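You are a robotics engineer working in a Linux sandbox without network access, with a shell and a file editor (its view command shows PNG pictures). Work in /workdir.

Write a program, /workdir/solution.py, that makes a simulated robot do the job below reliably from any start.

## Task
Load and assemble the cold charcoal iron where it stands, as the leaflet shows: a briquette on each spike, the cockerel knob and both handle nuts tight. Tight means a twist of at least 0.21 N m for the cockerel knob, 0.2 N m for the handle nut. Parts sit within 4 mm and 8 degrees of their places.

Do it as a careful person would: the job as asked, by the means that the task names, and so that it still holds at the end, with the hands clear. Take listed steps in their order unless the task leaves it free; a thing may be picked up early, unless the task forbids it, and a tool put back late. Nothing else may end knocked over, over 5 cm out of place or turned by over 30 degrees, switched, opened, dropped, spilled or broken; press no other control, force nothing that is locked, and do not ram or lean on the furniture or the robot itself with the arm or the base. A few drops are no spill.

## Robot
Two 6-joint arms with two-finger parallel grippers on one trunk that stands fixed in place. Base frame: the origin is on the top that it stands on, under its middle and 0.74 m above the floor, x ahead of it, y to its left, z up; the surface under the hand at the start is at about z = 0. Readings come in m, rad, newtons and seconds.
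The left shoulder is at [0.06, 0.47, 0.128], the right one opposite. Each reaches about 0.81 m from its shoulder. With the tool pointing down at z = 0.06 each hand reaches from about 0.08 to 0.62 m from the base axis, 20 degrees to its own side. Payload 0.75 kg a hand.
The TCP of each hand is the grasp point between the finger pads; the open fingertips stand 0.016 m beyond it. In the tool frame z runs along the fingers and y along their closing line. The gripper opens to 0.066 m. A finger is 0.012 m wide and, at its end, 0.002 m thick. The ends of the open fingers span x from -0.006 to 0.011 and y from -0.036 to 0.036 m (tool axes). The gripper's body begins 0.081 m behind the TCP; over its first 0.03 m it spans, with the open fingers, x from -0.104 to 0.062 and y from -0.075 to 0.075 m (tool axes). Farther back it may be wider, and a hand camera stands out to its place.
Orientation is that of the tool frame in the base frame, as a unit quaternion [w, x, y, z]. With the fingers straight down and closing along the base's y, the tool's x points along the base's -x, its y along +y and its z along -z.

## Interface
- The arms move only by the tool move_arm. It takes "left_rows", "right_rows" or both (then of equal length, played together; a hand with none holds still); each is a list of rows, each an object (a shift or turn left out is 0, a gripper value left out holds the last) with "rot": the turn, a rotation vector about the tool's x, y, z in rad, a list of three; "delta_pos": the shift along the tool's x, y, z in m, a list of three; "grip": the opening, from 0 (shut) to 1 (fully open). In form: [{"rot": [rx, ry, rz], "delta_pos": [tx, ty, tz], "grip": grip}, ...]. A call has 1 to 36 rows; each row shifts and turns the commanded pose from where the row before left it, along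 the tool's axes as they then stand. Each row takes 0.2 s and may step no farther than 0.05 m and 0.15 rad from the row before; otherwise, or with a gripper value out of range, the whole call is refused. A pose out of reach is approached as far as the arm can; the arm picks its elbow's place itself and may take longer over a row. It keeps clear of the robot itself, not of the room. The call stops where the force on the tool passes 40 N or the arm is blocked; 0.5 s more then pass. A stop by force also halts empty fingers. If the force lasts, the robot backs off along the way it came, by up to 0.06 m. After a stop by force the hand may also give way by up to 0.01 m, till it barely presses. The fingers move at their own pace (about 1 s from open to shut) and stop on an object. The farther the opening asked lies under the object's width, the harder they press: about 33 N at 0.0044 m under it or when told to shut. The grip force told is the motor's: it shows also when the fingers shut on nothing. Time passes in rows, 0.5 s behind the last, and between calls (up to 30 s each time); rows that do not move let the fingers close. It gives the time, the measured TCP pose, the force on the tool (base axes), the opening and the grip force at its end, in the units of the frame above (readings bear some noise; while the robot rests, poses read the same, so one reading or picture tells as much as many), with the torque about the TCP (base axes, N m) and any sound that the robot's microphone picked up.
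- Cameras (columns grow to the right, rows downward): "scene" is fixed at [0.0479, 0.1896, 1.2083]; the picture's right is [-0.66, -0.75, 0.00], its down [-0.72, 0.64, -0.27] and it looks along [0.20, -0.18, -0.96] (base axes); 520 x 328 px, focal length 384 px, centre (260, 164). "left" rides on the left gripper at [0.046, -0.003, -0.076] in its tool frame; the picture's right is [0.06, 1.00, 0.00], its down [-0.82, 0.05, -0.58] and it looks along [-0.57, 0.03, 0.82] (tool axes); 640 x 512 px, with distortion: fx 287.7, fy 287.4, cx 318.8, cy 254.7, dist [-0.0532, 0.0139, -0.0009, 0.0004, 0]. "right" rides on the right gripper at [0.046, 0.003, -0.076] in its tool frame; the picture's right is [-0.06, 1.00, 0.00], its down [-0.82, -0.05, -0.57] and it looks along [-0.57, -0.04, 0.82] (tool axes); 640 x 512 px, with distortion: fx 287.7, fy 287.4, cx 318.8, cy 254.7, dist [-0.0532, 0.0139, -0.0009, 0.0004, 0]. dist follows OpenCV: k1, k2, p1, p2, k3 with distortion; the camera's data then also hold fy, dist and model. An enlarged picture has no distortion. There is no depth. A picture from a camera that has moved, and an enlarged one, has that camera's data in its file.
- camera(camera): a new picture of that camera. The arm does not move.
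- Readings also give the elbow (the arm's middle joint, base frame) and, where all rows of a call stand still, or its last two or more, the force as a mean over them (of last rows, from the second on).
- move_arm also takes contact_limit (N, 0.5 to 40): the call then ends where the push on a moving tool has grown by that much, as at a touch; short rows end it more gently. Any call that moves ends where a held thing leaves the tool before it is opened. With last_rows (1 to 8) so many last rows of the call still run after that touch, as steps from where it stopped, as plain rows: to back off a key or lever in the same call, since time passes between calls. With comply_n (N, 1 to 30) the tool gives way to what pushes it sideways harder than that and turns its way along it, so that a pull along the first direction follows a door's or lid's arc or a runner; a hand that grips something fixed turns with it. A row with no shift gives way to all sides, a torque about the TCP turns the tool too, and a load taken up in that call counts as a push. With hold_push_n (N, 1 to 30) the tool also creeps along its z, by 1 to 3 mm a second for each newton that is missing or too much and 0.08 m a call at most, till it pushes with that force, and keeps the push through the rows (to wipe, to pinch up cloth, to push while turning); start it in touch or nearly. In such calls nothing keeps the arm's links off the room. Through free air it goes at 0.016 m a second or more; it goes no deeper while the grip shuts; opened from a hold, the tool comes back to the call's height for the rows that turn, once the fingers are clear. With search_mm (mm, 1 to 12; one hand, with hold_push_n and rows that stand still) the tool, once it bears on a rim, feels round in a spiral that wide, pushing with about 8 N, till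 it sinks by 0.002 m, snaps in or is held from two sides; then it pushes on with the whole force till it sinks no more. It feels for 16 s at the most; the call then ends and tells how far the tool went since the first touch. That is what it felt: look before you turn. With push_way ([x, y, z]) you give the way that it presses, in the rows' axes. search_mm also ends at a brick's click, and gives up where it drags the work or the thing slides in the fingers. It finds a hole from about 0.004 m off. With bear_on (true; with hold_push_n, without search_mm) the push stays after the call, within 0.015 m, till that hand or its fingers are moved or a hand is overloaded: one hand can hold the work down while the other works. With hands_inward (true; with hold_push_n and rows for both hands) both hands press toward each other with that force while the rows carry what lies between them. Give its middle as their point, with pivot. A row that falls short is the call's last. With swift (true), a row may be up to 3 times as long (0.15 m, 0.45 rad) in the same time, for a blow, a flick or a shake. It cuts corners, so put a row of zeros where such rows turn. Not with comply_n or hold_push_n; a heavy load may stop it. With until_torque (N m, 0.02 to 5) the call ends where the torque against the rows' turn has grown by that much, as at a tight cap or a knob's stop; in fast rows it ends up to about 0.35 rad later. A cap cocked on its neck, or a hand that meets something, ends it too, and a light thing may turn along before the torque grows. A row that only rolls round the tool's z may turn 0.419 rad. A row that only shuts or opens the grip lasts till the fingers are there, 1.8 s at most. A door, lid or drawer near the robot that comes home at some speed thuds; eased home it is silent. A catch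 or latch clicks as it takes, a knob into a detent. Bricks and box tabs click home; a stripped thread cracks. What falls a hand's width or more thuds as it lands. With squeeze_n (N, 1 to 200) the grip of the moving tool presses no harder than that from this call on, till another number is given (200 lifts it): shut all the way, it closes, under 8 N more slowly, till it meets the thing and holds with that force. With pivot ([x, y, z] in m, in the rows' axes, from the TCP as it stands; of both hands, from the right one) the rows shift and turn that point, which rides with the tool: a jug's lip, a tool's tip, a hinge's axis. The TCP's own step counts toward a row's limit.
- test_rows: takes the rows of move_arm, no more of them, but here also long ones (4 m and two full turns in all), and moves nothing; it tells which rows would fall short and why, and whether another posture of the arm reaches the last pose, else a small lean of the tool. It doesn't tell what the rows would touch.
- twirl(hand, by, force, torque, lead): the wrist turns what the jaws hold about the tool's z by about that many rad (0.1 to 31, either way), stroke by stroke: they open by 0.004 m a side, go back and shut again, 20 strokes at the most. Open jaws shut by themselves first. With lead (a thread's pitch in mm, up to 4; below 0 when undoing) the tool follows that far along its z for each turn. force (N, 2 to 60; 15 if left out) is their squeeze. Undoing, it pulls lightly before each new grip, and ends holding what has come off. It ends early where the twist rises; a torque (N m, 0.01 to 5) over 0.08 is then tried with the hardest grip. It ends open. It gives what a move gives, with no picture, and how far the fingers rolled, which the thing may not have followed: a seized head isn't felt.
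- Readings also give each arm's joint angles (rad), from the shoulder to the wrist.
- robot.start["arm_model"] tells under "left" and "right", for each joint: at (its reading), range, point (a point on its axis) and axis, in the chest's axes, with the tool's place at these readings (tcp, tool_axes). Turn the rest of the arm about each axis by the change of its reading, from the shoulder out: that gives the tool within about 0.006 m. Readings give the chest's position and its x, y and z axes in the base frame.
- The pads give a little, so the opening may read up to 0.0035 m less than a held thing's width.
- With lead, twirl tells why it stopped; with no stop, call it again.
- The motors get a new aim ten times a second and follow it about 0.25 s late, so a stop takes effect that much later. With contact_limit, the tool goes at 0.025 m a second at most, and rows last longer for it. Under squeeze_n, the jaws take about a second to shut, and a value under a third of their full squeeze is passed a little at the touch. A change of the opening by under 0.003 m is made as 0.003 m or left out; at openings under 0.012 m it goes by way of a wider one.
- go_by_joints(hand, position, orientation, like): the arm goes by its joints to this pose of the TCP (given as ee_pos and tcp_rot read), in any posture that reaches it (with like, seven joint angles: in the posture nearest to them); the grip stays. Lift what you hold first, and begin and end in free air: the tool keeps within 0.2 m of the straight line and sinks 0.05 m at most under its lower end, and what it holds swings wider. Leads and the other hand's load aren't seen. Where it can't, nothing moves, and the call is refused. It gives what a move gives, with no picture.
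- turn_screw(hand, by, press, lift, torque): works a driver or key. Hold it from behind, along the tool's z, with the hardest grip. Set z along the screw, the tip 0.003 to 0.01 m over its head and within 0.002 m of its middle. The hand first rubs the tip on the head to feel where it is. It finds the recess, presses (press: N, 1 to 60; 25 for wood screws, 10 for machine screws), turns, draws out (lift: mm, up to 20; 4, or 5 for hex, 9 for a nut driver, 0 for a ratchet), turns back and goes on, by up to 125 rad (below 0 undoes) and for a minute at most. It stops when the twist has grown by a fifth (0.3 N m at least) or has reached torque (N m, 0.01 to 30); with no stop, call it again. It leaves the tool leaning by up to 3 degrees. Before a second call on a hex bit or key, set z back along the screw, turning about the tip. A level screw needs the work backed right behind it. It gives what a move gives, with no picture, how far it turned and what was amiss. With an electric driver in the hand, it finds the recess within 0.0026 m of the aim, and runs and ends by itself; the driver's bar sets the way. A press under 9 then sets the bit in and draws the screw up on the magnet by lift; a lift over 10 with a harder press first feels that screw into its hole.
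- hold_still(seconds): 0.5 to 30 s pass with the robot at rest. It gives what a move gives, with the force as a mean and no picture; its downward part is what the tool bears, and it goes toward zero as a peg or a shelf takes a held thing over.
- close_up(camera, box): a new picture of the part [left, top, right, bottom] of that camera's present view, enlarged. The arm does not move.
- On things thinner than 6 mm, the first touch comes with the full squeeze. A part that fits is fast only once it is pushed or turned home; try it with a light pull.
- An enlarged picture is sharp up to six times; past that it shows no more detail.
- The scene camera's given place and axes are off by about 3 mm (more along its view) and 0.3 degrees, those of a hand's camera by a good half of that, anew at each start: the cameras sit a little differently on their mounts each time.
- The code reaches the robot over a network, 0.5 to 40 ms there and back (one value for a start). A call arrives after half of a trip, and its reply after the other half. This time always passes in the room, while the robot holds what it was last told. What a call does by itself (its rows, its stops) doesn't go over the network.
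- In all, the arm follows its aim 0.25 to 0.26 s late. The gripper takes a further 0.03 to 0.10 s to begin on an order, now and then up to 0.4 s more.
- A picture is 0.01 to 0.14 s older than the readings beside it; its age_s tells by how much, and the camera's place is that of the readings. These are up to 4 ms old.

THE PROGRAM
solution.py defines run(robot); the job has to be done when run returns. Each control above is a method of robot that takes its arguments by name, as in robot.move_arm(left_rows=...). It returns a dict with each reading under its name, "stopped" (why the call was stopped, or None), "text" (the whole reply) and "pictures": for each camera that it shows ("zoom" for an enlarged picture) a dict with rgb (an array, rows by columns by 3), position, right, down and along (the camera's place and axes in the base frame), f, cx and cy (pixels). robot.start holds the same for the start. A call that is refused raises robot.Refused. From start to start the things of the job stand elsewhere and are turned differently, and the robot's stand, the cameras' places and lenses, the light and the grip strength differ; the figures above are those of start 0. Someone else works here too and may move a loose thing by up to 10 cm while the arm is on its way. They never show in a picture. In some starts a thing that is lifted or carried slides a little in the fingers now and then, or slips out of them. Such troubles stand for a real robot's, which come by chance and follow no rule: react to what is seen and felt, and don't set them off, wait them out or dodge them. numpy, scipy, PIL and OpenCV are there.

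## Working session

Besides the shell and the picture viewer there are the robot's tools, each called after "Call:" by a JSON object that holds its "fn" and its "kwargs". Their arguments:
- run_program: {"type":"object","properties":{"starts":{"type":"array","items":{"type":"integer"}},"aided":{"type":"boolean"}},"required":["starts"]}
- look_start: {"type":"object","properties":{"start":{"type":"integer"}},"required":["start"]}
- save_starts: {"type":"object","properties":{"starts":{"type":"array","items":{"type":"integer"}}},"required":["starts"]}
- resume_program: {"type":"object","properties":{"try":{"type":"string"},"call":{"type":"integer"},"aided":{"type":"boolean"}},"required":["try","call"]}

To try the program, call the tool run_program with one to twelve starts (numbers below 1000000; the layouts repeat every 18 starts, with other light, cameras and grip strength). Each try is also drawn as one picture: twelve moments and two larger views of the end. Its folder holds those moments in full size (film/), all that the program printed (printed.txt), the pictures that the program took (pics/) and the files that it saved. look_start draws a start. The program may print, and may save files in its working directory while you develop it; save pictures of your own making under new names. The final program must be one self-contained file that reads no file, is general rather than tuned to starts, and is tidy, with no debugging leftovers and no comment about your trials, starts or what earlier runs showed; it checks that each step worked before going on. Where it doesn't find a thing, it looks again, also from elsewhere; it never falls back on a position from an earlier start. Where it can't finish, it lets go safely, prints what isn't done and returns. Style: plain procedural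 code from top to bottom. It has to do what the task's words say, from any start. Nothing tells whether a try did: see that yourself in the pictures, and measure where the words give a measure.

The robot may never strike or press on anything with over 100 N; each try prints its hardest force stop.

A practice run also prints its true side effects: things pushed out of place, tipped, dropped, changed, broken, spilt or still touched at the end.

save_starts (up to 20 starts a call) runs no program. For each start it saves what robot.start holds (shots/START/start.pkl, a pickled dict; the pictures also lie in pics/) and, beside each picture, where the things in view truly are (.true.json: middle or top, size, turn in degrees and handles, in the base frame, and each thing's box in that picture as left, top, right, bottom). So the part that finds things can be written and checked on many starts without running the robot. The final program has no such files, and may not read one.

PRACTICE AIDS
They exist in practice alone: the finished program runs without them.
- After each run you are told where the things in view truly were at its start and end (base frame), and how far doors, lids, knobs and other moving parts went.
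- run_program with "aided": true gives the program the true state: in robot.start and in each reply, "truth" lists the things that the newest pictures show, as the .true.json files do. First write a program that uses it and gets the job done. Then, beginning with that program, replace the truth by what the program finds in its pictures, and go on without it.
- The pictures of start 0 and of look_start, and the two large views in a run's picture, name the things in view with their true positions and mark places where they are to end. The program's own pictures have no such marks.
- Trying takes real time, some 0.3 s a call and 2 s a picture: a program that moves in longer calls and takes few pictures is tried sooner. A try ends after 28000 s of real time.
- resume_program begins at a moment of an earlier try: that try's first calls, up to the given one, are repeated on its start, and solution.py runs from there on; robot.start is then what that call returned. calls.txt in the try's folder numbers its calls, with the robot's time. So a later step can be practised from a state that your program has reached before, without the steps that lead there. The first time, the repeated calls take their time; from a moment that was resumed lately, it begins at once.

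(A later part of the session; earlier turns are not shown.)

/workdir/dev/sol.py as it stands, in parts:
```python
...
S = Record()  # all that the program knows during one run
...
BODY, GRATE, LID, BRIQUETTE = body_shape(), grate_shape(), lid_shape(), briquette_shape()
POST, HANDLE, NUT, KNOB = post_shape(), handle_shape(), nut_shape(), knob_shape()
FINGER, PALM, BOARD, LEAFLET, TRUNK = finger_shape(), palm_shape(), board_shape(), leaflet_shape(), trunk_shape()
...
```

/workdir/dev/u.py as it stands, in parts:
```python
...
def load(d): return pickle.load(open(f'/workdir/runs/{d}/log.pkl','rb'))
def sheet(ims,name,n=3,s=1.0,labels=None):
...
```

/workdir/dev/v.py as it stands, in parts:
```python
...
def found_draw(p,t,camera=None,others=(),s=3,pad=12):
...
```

```bash
cd /workdir && cat runs/014_start0/detail.txt | cut -c1-130; cat > dev/l.py <<'EOF'
"""l.py run [first_call last_call] [kinds]: sheet of the logged fits"""
from v import *
SHAPES={s.name:s for s in (BODY,GRATE,LID,BRIQUETTE,POST,HANDLE,NUT,KNOB,BOARD,LEAFLET,TRUNK,FINGER,PALM)}
class Upk(pickle.Unpickler):
    def persistent_load(self,n): return SHAPES[n]
def rd(run,name='log.pkl'): return Upk(open('/workdir/runs/%s/%s'%(run,name),'rb')).load()
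def unpack(e):
    p=Record(**vars(e['picture'])); p.image=cv2.imdecode(p.image,1)
    if not hasattr(S,'arm'): S.arm={}
    S.arm[p.hand]=Record(mount=e['mount'],errors=np.zeros(18)); return p
if __name__=='__main__':
    L=rd(sys.argv[1]); a,b=int(sys.argv[2]),int(sys.argv[3]); kinds=sys.argv[4].split(',') if len(sys.argv)>4 else ('inspect','load','guide','placed')
    ims=[];labs=[]
    for e in L:
        if e['tag'] in kinds and a<=e['call']<=b:
            p=unpack(e)
            try: im=found_draw(p,e['seen'],e['camera'],e['others'],0.55,2000)
            except Exception as x: im=cv2.resize(p.image,None,fx=.55,fy=.55)
            ims.append(im); labs.append('%d %s %.2f'%(e['call'],e['tag'],e['support']))
    sheet(ims[:16],'tmp/a.png',min(4,len(ims)),1,labs)
EOF
python dev/l.py 014_start0 0 999
```

```text
[316] MOVE knob right pitch -110 cost 9.6 [ 433. -101.   23.] tilt 110 -> [ 280. -380.] tilt 110
[320] inspect knob [-0.5 -0.2  1.  -0.3 -0.1  0.1] sup 0.90 len 232
[324] grip knob [-0.2 -0.6  0.9] [ 0.4 -0.3 -2.6 -0.1 -0.2 -0.2] 25.1
[326] load knob [-0.2 -0.2  1.3  0.4 -1.  -0.1] sup 0.93 len 176
[328] load knob [ 0.1  0.  -0.2  0.3 -0.  -0.1] sup 0.93 len 175
[330] down knob [-0.3 -2.5 -2.3 -0.2  0.3 -0.3]
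[332] MOVE knob right pitch 67 cost 9.0 [ 280. -383.   22.] tilt 110 -> [ 340. -380.] tilt 25
[334] inspect knob [ 0.3  4.   0.7  2.2 17.9 -3.9] sup 0.87 len 237
[334] MOVE knob right pitch 57 cost 7.9 [ 280. -379.   23.] tilt 103 -> [ 300. -320.] tilt 20
[336] inspect knob [-0.2  0.2  0.1  0.2 -2.9  0.9] sup 0.85 len 243
[343] grip knob [ 0.  -1.1  0.2] [-1.  -0.   0.7 -0.1 -0.5 -0.3] 24.8
[345] load knob [ 0.5 -0.1  1.  -2.1 -2.8  1.4] sup 0.76 len 196
[347] load knob [-0.1  0.1 -0.1 -1.2 -0.6  0.1] sup 0.75 len 199
[349] down knob [ 0.3  0.4 -0.3  0.  -0.1 -0.1]
[351] MOVE knob right pitch 0 cost 3.0 [ 300. -320.   16.] tilt 0 FINAL
[353] inspect knob [ 2.4  1.5  1.4 -0.  -0.  -1.7] sup 0.77 len 228
```

View /workdir/tmp/a.png

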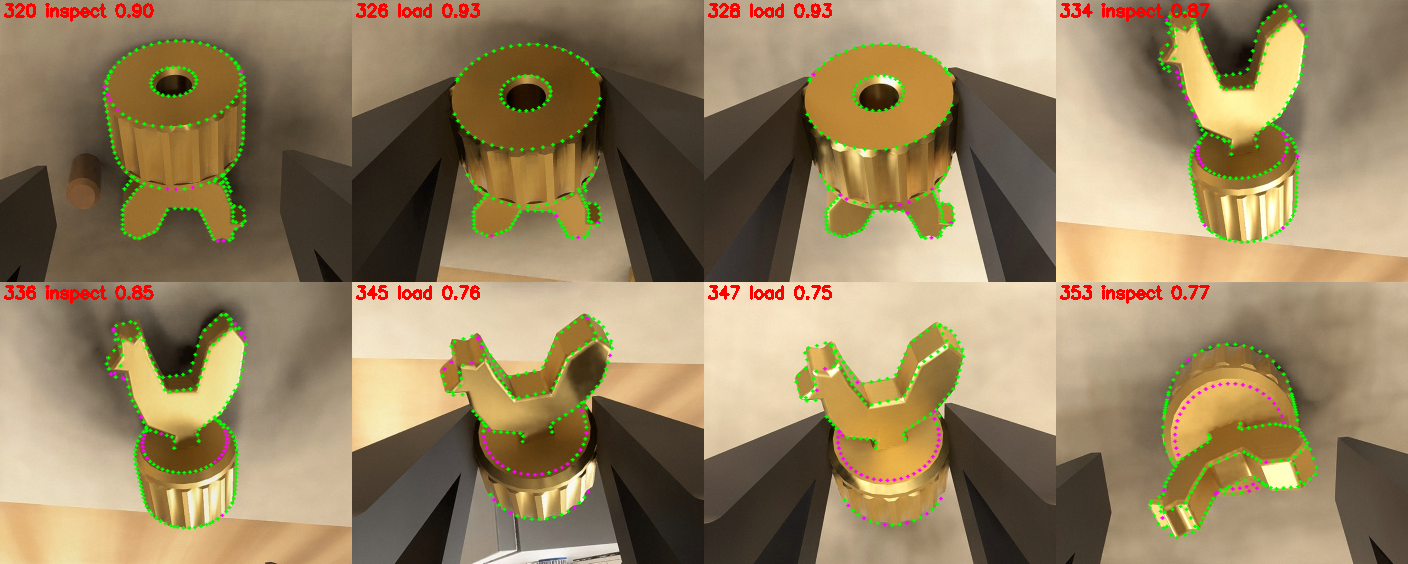

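```bash
cd /workdir && ls && wc -l src/*.py && cat build.sh && cat src/10_base.py src/20_shapes.py
```

```text
build.sh
dev
pics
runs
shots
solution.py
src
start0
tmp
   87 src/10_base.py
  214 src/20_shapes.py
  152 src/30_arm.py
  146 src/40_vision.py
   88 src/42_search.py
   59 src/45_calib.py
   85 src/50_moves.py
  107 src/60_survey.py
  168 src/62_find.py
  211 src/70_plan.py
  200 src/80_handle.py
   37 src/90_main.py
 1554 total
#!/bin/bash
# build.sh [experiment]: concatenates the sources (and an experiment that overrides run) into solution.py
cd /workdir
cat src/*.py > dev/sol.py
if [ -n "$1" ]; then cat dev/sol.py dev/xlib.py "$@" > solution.py; else cp dev/sol.py solution.py; fi
python -c "import ast;ast.parse(open('/workdir/solution.py').read())" && wc -l solution.py
"""Load and assemble the charcoal iron: grate, briquettes, lid, knob, posts, handle, nuts."""
import math
from types import SimpleNamespace as Record

import cv2
import numpy as np
from scipy import linalg, ndimage
from scipy.spatial import ConvexHull
from scipy.spatial.transform import Rotation

MM = 0.001
DEG = np.pi / 180
EX, EY, EZ = np.eye(3)
ORIGIN = np.eye(4)
HANDS = ("right", "left")
S = Record()  # all that the program knows during one run


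class Trouble(Exception):
    """A step did not go as planned."""


# ---------------------------------------------------------------- poses

def turn(vector):
    """The rotation matrix of a rotation vector."""
    return cv2.Rodrigues(np.array(vector, float))[0]


def turn_of(matrix):
    """The rotation vector of a rotation matrix."""
    return Rotation.from_matrix(matrix[:3, :3]).as_rotvec()


def pose(place=(0, 0, 0), rotation=np.eye(3)):
    result = ORIGIN.copy()
    result[:3, :3], result[:3, 3] = rotation, place
    return result


def spin(axis, angle):
    return pose(rotation=turn(axis * angle))


def inverse(frame):
    return pose(-frame[:3, :3].T @ frame[:3, 3], frame[:3, :3].T)


def carry(frame, points):
    return points @ frame[:3, :3].T + frame[:3, 3]


def nudged(frame, change):
    """The pose shifted by change[:3] and turned about its own origin by change[3:]."""
    return pose(frame[:3, 3] + change[:3], turn(change[3:]) @ frame[:3, :3])


def change_to(start, end):
    return np.r_[end[:3, 3] - start[:3, 3], turn_of(end[:3, :3] @ start[:3, :3].T)]


def shifted(frame, shift):
    return pose(frame[:3, 3] + shift, frame[:3, :3])


def norm(vectors):
    return np.sqrt(np.square(vectors).sum(-1))


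def unit(vectors):
    return vectors / (norm(vectors)[..., None] + 1e-12)


def angle_between(one, other):
    return np.arccos(np.clip(unit(one) @ unit(other), -1, 1))


def spread(shift, rotation):
    """The covariance of a pose from its deviations in mm and degrees."""
    return np.diag(np.r_[np.ones(3) * shift * MM, np.ones(3) * rotation * DEG] ** 2)


def tool_pose(place, yaw=0.0, pitch=0.0, roll=0.0):
    """Fingers down; a pitch above 0 swings them towards the hand camera's side."""
    return pose(place, turn(EZ * yaw) @ np.diag([-1.0, 1, -1]) @ turn(EY * pitch) @ turn(EX * roll))




# ---------------------------------------------------------------- shapes (their measures are in mm)

SMOOTH, SHARP, DARK_INSIDE = range(3)  # kinds of edges


def prism(outline, low, high):
    return np.array([(x, y, z) for x, y in outline for z in (low, high)], float)


def block(xs, ys, zs):
    return prism([(x, y) for x in xs for y in ys], *zs)


def circle(radius, centre=(0, 0), corners=24):
    angles = 2 * np.pi * (np.arange(corners) + 0.5) / corners
    return np.c_[np.cos(angles), np.sin(angles)] * radius * 2 / (1 + np.cos(np.pi / corners)) + centre


def turned(profile, centre=(0, 0), corners=24):
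    """A convex turned piece from its (radius, height) pairs."""
    return np.vstack([np.c_[circle(radius, centre, corners), np.full(corners, z)] for radius, z in profile])


def edge_samples(start, end, normal, other_normal, kind, spacing):
    """Rows of: point, direction, the normals of both faces, length, kind."""
    count = max(1, round(norm(end - start) / spacing))
    points = start + np.outer((np.arange(count) + 0.5) / count, end - start)
    rest = np.r_[unit(end - start), normal, other_normal, norm(end - start) / count * MM, kind]
    return np.c_[points * MM, np.tile(rest, (count, 1))]


def hull_edges(points, spacing):
    hull, rows = ConvexHull(points), []
    normals = hull.equations[:, :3]
    for face, corners in enumerate(hull.simplices):
        for corner, other in enumerate(hull.neighbors[face]):
            flatness = normals[face] @ normals[other]
            if other > face and flatness < 1 - 1e-7:
                start, end = points[np.delete(corners, corner)]
                rows.append(edge_samples(start, end, normals[face], normals[other], SHARP if flatness < 0.77 else SMOOTH, spacing))
    return np.vstack(rows)


def rim(outline, height, facing=1, kind=DARK_INSIDE):
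    """The edge of an opening in a level face; the outline runs anticlockwise."""
    points = np.c_[outline, np.full(len(outline), height)][::facing]
    return np.vstack([edge_samples(start, end, EZ * facing, EZ * facing, kind, 2.5)
                      for start, end in zip(points, np.roll(points, -1, axis=0))])


def convex(points):
    """A convex piece as the planes of its faces, with a ball around it."""
    planes = ConvexHull(points).equations
    planes = planes[np.unique(planes[:, :3].round(4), axis=0, return_index=True)[1]]
    middle = (points.min(0) + points.max(0)) / 2
    return Record(planes=planes * [1, 1, 1, MM], middle=middle * MM, radius=norm(points - middle).max() * MM,
                  corners=points * MM)


def depth_outside(piece, points):
    return (points @ piece.planes[:, :3].T + piece.planes[:, 3]).max(-1)


def make_shape(name, colour, solids, rims=(), pieces=None, spacing=1.5):
    """The solids and rims give the edges; the pieces (by default the solids) hide and block things."""
    hulls, edges = [convex(points) for points in solids], list(rims)
    for points, hull in zip(solids, hulls):
        samples = hull_edges(points, spacing)
        for other in hulls:
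            samples = samples if other is hull else samples[depth_outside(other, samples[:, :3]) > 0.05 * MM]
        edges.append(samples)
    corners, edges = np.vstack(solids) * MM, np.vstack(edges)
    skin = np.vstack([corners, edges[:, :3]])
    return Record(name=name, colour=colour, pieces=[convex(points) for points in pieces] if pieces else hulls,
                  corners=corners, radius=norm(corners).max(), edges=edges,
                  middle=(corners.max(0) + corners.min(0)) / 2, half_size=np.ptp(corners, axis=0) / 2,
                  skin=skin[np.unique((skin / (2 * spacing * MM)).round(), axis=0, return_index=True)[1]])


def sole(heel, half_width, nose, nose_half_width):
    """An outline like the iron's. In all of its parts x runs from the lid's knob towards the tip."""
    along = np.linspace(0, 1, 11)
    side = np.c_[np.r_[heel, 25 + (nose - 25) * along],
                 np.r_[half_width, half_width - (half_width - nose_half_width) * along ** 2]]
    return np.vstack([side * [1, -1], side[::-1]])


def pin(centre, radius, low, high, chamfer=1.3):
    return turned([(radius, low), (radius, high - chamfer), (radius - 0.9 * chamfer, high)], centre, 16)


OUTLINE = sole(-95, 54, 132, 3)
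RIM_HEIGHT, FLOOR_HEIGHT, GRATE_TOP, LID_TOP, BOARD_HEIGHT = 66, 12, 9, 3, 8
PINS, STUD, RODS = [(-87, -30), (-87, 30)], (108, 0), [(-58, 0), (58, 0)]
SPIKES, GRATE_KNOB = [(x, y) for x in (-53.5, -11.5, 30.5) for y in (-23, 23)], (9.5, 0)


def body_shape():
    cavity = sole(-79, 48.9, 95, 27)
    pins = [pin(centre, 3.5, RIM_HEIGHT, 77) for centre in PINS] + [pin(STUD, 2.95, RIM_HEIGHT, 81)]
    walls = [prism([OUTLINE[k - 1], OUTLINE[k], cavity[k - 1], cavity[k]], 0, RIM_HEIGHT) for k in range(len(cavity))]
    shape = make_shape("body", "brass", [prism(OUTLINE, 0, RIM_HEIGHT)] + pins, [rim(cavity, RIM_HEIGHT)],
                       walls + pins + [prism(OUTLINE, 0, FLOOR_HEIGHT)], 3)
    shape.edges = shape.edges[shape.edges[:, 2] > 4 * MM]
    return shape


def grate_shape():
    plate = prism(sole(-77.5, 47.1, 81.5, 32.5), 6, GRATE_TOP)
    spikes = [pin(centre, 3, GRATE_TOP, 28, 2) for centre in SPIKES]
    knob = [turned([(4, GRATE_TOP), (4, 33)], GRATE_KNOB), turned([(4, 33), (7, 34), (7, 48.6), (5.7, 50)], GRATE_KNOB)]
    holes = [(x, y) for x in (-68.5, -32.5, 9.5) for y in (-34, -12, 12, 34)] + [(51.5, -12), (51.5, 12)]
    return make_shape("grate", "black", [plate, turned([(2, 0), (2, 6)], corners=4)] + spikes + knob,
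                      [rim(circle(4.4, centre, 12), GRATE_TOP, kind=SHARP) for centre in holes], spacing=2.5)


def lid_shape():
    rods = [pin(centre, 4, LID_TOP, 95) for centre in RODS]
    holes = [circle(4.5, centre) for centre in PINS] + [circle(4.1, STUD)]
    return make_shape("lid", "brass", [prism(OUTLINE, 0, LID_TOP), turned([(10, 9), (10, 21), (8, 23)])] + rods,
                      [rim(hole, LID_TOP, kind=SHARP) for hole in holes], spacing=3)


def briquette_shape():
    corners = [(14.2 * np.sin(k * 60 * DEG), 14.2 * np.cos(k * 60 * DEG)) for k in range(6)]
    return make_shape("briquette", "black", [prism(corners, -21, 21)], [rim(circle(4.5), 21 * up, up) for up in (1, -1)])


def post_shape():
    flanges = [turned([(11, 27.5 * up), (11, 24 * up), (10.6, 23.1 * up), (7.5, 20.5 * up)]) for up in (1, -1)]
    shaft = [turned([(7.5, -20.5), (7.5, 20.5)]), turned([(7.5, -7.4), (8.4, -4.4), (8.4, 4.4), (7.5, 7.4)])]
    return make_shape("post", "brass", flanges + shaft, [rim(circle(5.5), 27.5 * up, up, SHARP) for up in (1, -1)])


def handle_shape():
    ends = [block((44 * way, 72 * way), (-13, 13), (-10, 10)) for way in (1, -1)]
    grip = turned([(11.6, -44), (13.5, -25), (13.9, 0), (13.5, 25), (11.6, 44)])[:, ::-1] * [1, 1, 0.72]
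    return make_shape("handle", "wood", ends + [grip],
                      [rim(circle(5, centre), 10 * up, up) for centre in RODS for up in (1, -1)], spacing=2)


def nut_shape():
    return make_shape("nut", "brass", [turned([(12.9, -2.4), (12.9, 7.2), (12.2, 8)]), turned([(9, -8), (9, -2.4)])],
                      [rim(circle(4.5), 8 * up, up) for up in (1, -1)])


def knob_shape():
    base = turned([(12.4, -8), (13, -7.2), (13, 6), (12.6, 7.2), (10.5, 9.3)])
    outlines = [[(-3, 9.3), (3.5, 9.3), (3, 13), (-2.5, 13)],
                [(-2.5, 13), (3, 13), (9, 17), (11.2, 25), (3.7, 24), (-3, 23), (-13, 22), (-9, 16.3)],
                [(-13, 22), (-3, 23), (-6.3, 30.5), (-11, 33), (-14, 30)],
                [(3.7, 24), (11.2, 25), (11.2, 35.5), (7, 35.5)], [(11.2, 29), (14, 30), (11.2, 32)]]
    cockerel = [prism(outline, -2.5, 2.5)[:, [0, 2, 1]] for outline in outlines]
    return make_shape("knob", "brass", [base] + cockerel, [rim(circle(4.2), -8, -1, SHARP)])


def finger_shape():
    blade = np.vstack([block((-5.5, 7.5), (0, 2), (16, 16)), block((-31, 24), (3, 22), (-50, -50))])
    return make_shape("finger", None, [blade, block((-31, 28), (3, 30), (-81, -50))])


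def palm_shape():
    camera = prism([(63, -64), (29, -88), (42, -107), (76, -83)], -22, 22)[:, [0, 2, 1]]
    return make_shape("palm", None, [block((-32, 40), (-75, 75), (-111, -81)), block((-104, -32), (-28, 28), (-140, -81)),
                                     block((-35, 35), (-45, 45), (-235, -111)), camera], spacing=4)


def board_shape():
    pegs = [pin(centre, 3.5, 0, 14) for centre in ((5, 95), (65, 95))]
    return make_shape("board", None, [block((-380, 380), (-150, 150), (-BOARD_HEIGHT, 0))] + pegs, spacing=5)


def leaflet_shape():
    return make_shape("leaflet", None, [prism([(0, 0), (193, 0), (96, 265)], -210, 210)[:, [2, 0, 1]]], spacing=5)


def trunk_shape():
    mast = [turned([(55, 0), (55, 700)], corners=12)]
    seats = [turned(profile, (50, y), 12) for y in (-470, 470) for profile in ([(110, 0), (110, 30)], [(75, 0), (75, 170)])]
    return make_shape("trunk", None, mast + seats, spacing=8)


BODY, GRATE, LID, BRIQUETTE = body_shape(), grate_shape(), lid_shape(), briquette_shape()
POST, HANDLE, NUT, KNOB = post_shape(), handle_shape(), nut_shape(), knob_shape()
FINGER, PALM, BOARD, LEAFLET, TRUNK = finger_shape(), palm_shape(), board_shape(), leaflet_shape(), trunk_shape()


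def thing(shape, frame):
    return Record(shape=shape, frame=frame)


def fingers(tool, width):
    return [thing(FINGER, tool @ np.diag([1.0, way, 1, 1]) @ pose(EY * width / 2)) for way in (1, -1)]


def gap(movers, others, enough=40 * MM):
    """The least distance between two lists of things (a little under the true one, at most enough)."""
    places = np.array([other.frame[:3, 3] for other in others]).reshape(-1, 3)
    radii = np.array([other.shape.radius for other in others])
    for mover in movers:
        for index in np.flatnonzero(norm(places - mover.frame[:3, 3]) < mover.shape.radius + radii + enough):
            for one, two in ((mover, others[index]), (others[index], mover)):
                points = carry(inverse(two.frame) @ one.frame, one.shape.skin)
                points = points[(np.abs(points - two.shape.middle) < two.shape.half_size + max(enough, 0)).all(1)]
                for piece in two.shape.pieces if len(points) else ():
                    enough = min(enough, depth_outside(piece, points).min())
        enough = min(enough, lowest(mover))
    return enough


def lowest(item):
    return (item.shape.corners @ item.frame[2, :3]).min() + item.frame[2, 3]
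```

```bash
cd /workdir && cat src/30_arm.py src/50_moves.py
```

```text
# ---------------------------------------------------------------- the arms

SIDE = {"right": 1, "left": -1}
UPPER_ARM, UPPER_ARM_LEAN, FOREARM, WRIST_TO_TCP = 0.30585, 0.19595, 0.3, 0.2
JOINT_LOW = np.array([-1.5, -1.6, 0.34, -2.6, 0.3, -2.95])
JOINT_HIGH = np.array([1.9, 1.17, 2.9, 2.6, 2.14, 2.95])
FULL_OPENING = 0.066


def shoulder(hand):
    return np.array([0.06, -0.47 * SIDE[hand], 0.128])


def forward(hand, joints):
    """The tool's pose at these joint angles, for an arm without errors."""
    side = SIDE[hand]
    heading, lean, pitch = turn(EZ * side * joints[0]), joints[1] + UPPER_ARM_LEAN, joints[1] + joints[2]
    wrist = heading @ [UPPER_ARM * np.sin(lean) + FOREARM * np.sin(pitch), 0,
                       UPPER_ARM * np.cos(lean) + FOREARM * np.cos(pitch)]
    axes = heading @ turn(EY * pitch) @ turn(EZ * side * joints[3]) @ turn(EY * joints[4]) @ turn(EZ * side * joints[5])
    return pose(shoulder(hand) + wrist + WRIST_TO_TCP * axes[:, 2], axes)


def backward(hand, tool):
    """The joint angles for a tool pose (elbow up), for an arm without errors."""
    side = SIDE[hand]
    wrist = tool[:3, 3] - WRIST_TO_TCP * tool[:3, 2] - shoulder(hand)
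    heading, reach = math.atan2(wrist[1], wrist[0]), math.hypot(*wrist)
    bend = math.acos(min((reach ** 2 - UPPER_ARM ** 2 - FOREARM ** 2) / (2 * UPPER_ARM * FOREARM), 1))
    lean = math.acos(wrist[2] / reach) - math.atan2(FOREARM * math.sin(bend), UPPER_ARM + FOREARM * math.cos(bend))
    rest = (turn(EZ * heading) @ turn(EY * (lean + bend))).T @ tool[:3, :3]
    return np.array([side * heading, lean - UPPER_ARM_LEAN, bend + UPPER_ARM_LEAN,
                     side * math.atan2(rest[1, 2], rest[0, 2]), math.atan2(math.hypot(*rest[:2, 2]), rest[2, 2]),
                     side * math.atan2(rest[2, 1], -rest[2, 0])])


def true_tool(hand, joints, errors=None):
    """Where the tool truly is at these joint readings. The errors are joint offsets, then those
    of the arm's seat, then those of the camera's mount."""
    errors = S.arm[hand].errors if errors is None else errors
    return nudged(pose(shoulder(hand)), errors[6:12]) @ pose(-shoulder(hand)) @ forward(hand, joints + errors[:6])


def joints_for(hand, tool):
    """The joint readings at which the tool truly has this pose."""
    errors = S.arm[hand].errors
    back = turn(-errors[9:12])
    return backward(hand, pose(shoulder(hand) - back @ (shoulder(hand) + errors[6:9]), back) @ tool) - errors[:6]


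def in_range(joints):
    return bool(np.all(joints > JOINT_LOW) and np.all(joints < JOINT_HIGH))


def tool_now(hand):
    return true_tool(hand, S.arm[hand].joints)


def slack(joints):
    """How far the aim of each joint lies from where it rests: the middle (sag) and the half
    width (friction) of that band."""
    elbow_load = 3.67 * np.sin(joints[1] + joints[2]) + 0.7 * np.sin(joints[1] + joints[2] + joints[4])
    load = 5.8 * np.sin(joints[1] + UPPER_ARM_LEAN) + elbow_load
    return (np.array([0, -4.8 * (load - 3.1), -2.5 * elbow_load, 0, 0, 0]) * MM,
            np.array([2.1, 3.5 + 1.5 * abs(load), 6.3, 2.3, 2.8, 2.3]) * MM)


def read_pose(reply, hand):
    return pose(reply[hand + "_ee_pos"], Rotation.from_quat(np.roll(reply[hand + "_tcp_rot"], -1)).as_matrix())


def take_reading(hand, reply, aim=None, touching=False):
    """Note a reply. Without an aim the robot has chosen its own, near where the tool is."""
    arm = S.arm[hand]
    arm.joints, arm.width = backward(hand, read_pose(reply, hand)), reply[hand + "_width"]
    sag, friction = slack(arm.joints)
    lead = np.zeros(6) if aim is None else aim - arm.joints - sag
    arm.lead = lead if touching else np.clip(lead, -friction, friction)
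    return reply


def follow(hand, path, touching=False, grip=None, rest=0, **options):
    """Drive through a list of joint readings, one row each, with every joint's aim led by its
    friction so that the joints themselves keep to the path."""
    arm = S.arm[hand]
    joints, lead, rows = arm.joints, arm.lead, []
    last = forward(hand, joints + slack(joints)[0] + lead)
    for target in path:
        sag, friction = slack(target)
        lead = np.clip(lead + 4 * (target - joints), -friction, friction)
        joints, aim = target, target + sag + lead
        step = inverse(last) @ forward(hand, aim)
        pieces = int(max(norm(step[:3, 3]) / 0.049, norm(turn_of(step)) / 0.149)) + 1
        rows += [{"delta_pos": (turn(-turn_of(step) * piece / pieces) @ step[:3, 3] / pieces).tolist(),
                  "rot": (turn_of(step) / pieces).tolist()} for piece in range(pieces)]
        last = last @ step
    if grip is not None:
        rows[0]["grip"] = float(np.clip(grip / FULL_OPENING, 0, 1))
    rows += [{}] * rest
    for first in range(0, len(rows), 36):
        reply = S.robot.move_arm(**{hand + "_rows": rows[first:first + 36]}, **options)
        if reply["stopped"]:
            return take_reading(hand, reply)
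    return take_reading(hand, reply, aim, touching)


def line(hand, start, end, step):
    """The joint readings along a straight line between two true poses, without the first."""
    change = change_to(start, end)
    count = int(max(norm(change[:3]) / step, norm(change[3:]) / (3 * step))) + 1
    return [joints_for(hand, nudged(start, change * (index + 1) / count)) for index in range(count)]


def sweep(hand, start, end):
    """The joint readings of an even joint move, without the first."""
    change = np.abs(end - start)
    count = int(max(change @ [0.55, 0.55, 0.4, 0.2, 0.2, 0] / 0.05, change[5] / 0.135, change[3:5].max() / 0.1)) + 1
    return [start + (end - start) * (index + 1) / count for index in range(count)]


def move_straight(hand, target, step=0.012, **options):
    return follow(hand, line(hand, tool_now(hand), target, step), **options)


def settle(hand, target, point=(0, 0, 0), lever=0.0, tolerance=0.4 * MM, rise=1.5 * MM, tries=8):
    """Bring a point of the tool, and all within a lever's length of it, to where the target pose has it.
    The heavy joints move in jerks, so the last millimetres sideways are left to the waist and the wrist."""
    arm, point = S.arm[hand], np.array(point, float)
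    for attempt in range(tries + 1):
        tool = tool_now(hand)
        miss, twist = carry(target, point) - carry(tool, point), change_to(tool, target)[3:]
        coarse = abs(miss[2]) > rise or norm(miss[:2]) > 2.5 * MM or norm(twist) > 1.2 * DEG
        if attempt == tries or not coarse and max(norm(miss[:2]), abs(twist[2]) * lever) < tolerance:
            return miss
        if coarse:
            goal = joints_for(hand, target)
        else:
            light = np.eye(6)[[0, 3, 4, 5]]
            moved = [true_tool(hand, arm.joints + 1e-4 * axis) for axis in light]
            effect = np.array([np.r_[(carry(one, point) - carry(tool, point))[:2], 0.02 * change_to(tool, one)[3:]]
                               for one in moved]).T / 1e-4
            goal = arm.joints + np.linalg.lstsq(effect, np.r_[miss[:2], 0, 0, 0.02 * twist[2]], rcond=None)[0] @ light
        follow(hand, [goal])


def set_grip(hand, width, **options):
    arm = S.arm[hand]
    aim = arm.joints + slack(arm.joints)[0] + arm.lead
    reply = S.robot.move_arm(**{hand + "_rows": [{"grip": float(np.clip(width / FULL_OPENING, 0, 1))}]}, **options)
    return take_reading(hand, reply, aim, touching=True)




# ---------------------------------------------------------------- moving about

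def hand_things(tool, width, load=None):
    """The gripper at this pose, with what it holds (whose frame is given in the tool's)."""
    return fingers(tool, width) + [thing(PALM, tool)] + ([thing(load.shape, tool @ load.frame)] if load else [])


def obstacles(*left_out):
    return [item for item in S.fixtures + S.parts if item.frame is not None and not any(item is one for one in left_out)]


def raised(hand, joints, height):
    """The joint readings with the tool brought up to a height, and drawn in as far as that needs."""
    tool = true_tool(hand, joints)
    inwards = unit((shoulder(hand) - tool[:3, 3]) * [1, 1, 0])
    for pull in np.arange(0, 0.2, 0.01):
        higher = joints_for(hand, shifted(tool, max(height - tool[2, 3], 0) * EZ + pull * inwards))
        if higher[2] > JOINT_LOW[2] + 0.2 or height <= tool[2, 3]:
            break
    return np.clip(higher, JOINT_LOW, JOINT_HIGH)


def ways(hand, start, goal):
    """Lists of stops between two joint readings, the most direct first."""
    far = norm(true_tool(hand, start)[:2, 3] - true_tool(hand, goal)[:2, 3]) > 0.08
    heights = (0, 0.06, 0.1, 0.13, 0.17, 0.21, 0.25, 0.3)[3 * far:]
    for height in heights:
        yield [start, raised(hand, start, height), raised(hand, goal, height), goal]
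    middle = joints_for(hand, tool_pose((0.3, -0.2 * SIDE[hand], 0.26)))
    for height in heights[::2]:
        up, over = raised(hand, start, height), raised(hand, goal, height)
        yield [start, up, np.r_[middle[:5], up[5]], np.r_[middle[:5], over[5]], over, goal]


def travel(hand, target, width=None):
    """Go to a pose in free air, by the lowest way that stays well clear of everything."""
    arm, goal = S.arm[hand], joints_for(hand, target)
    others = obstacles(arm.load and arm.load.part)
    if not in_range(goal):
        raise Trouble("a pose is out of reach")

    def room(joints):
        return gap(hand_things(true_tool(hand, joints), max(arm.width, width or 0), arm.load), others, 25 * MM)

    wanted = min(room(arm.joints), room(goal)) - 2 * MM
    best, best_path = min(wanted, 5 * MM) - 1e-6, None
    for stops in ways(hand, arm.joints, goal):
        path = [joints for start, end in zip(stops, stops[1:]) if norm(end - start) > 1e-6
                for joints in sweep(hand, start, end)] or [goal]
        least = wanted
        for one, other in zip([arm.joints] + path, path):
            least = min(least, room(other), room((one + other) / 2)) if least > best else least
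        if least > best:
            best, best_path = least, path
        if best >= wanted:
            break
    if best_path is None:
        raise Trouble("no free way for the arm")
    if follow(hand, best_path, grip=width, rest=1)["stopped"]:
        raise Trouble("the arm was stopped on its way")


def use(hand):
    """Give the middle of the table to this hand."""
    for other in HANDS:
        if other != hand and S.busy[other]:
            park(other)
    S.busy[hand] = True


def park(hand):
    travel(hand, tool_pose((0.3, -0.42 * SIDE[hand], 0.3)))
    S.busy[hand] = False


def viewpoint(point, yaw, pitch, roll, distance):
    """A tool pose whose camera sees the point past the fingers, from this distance."""
    tool = tool_pose((0, 0, 0), yaw, pitch, roll)
    return shifted(tool, point - carry(tool, np.array([0.046, 0, -0.076]) + distance * unit(np.array([-0.22, 0, 1]))))


def is_free(hand, tool, width=FULL_OPENING, room=25 * MM):
    return in_range(joints_for(hand, tool)) and gap(hand_things(tool, width), obstacles(), room) >= room
```

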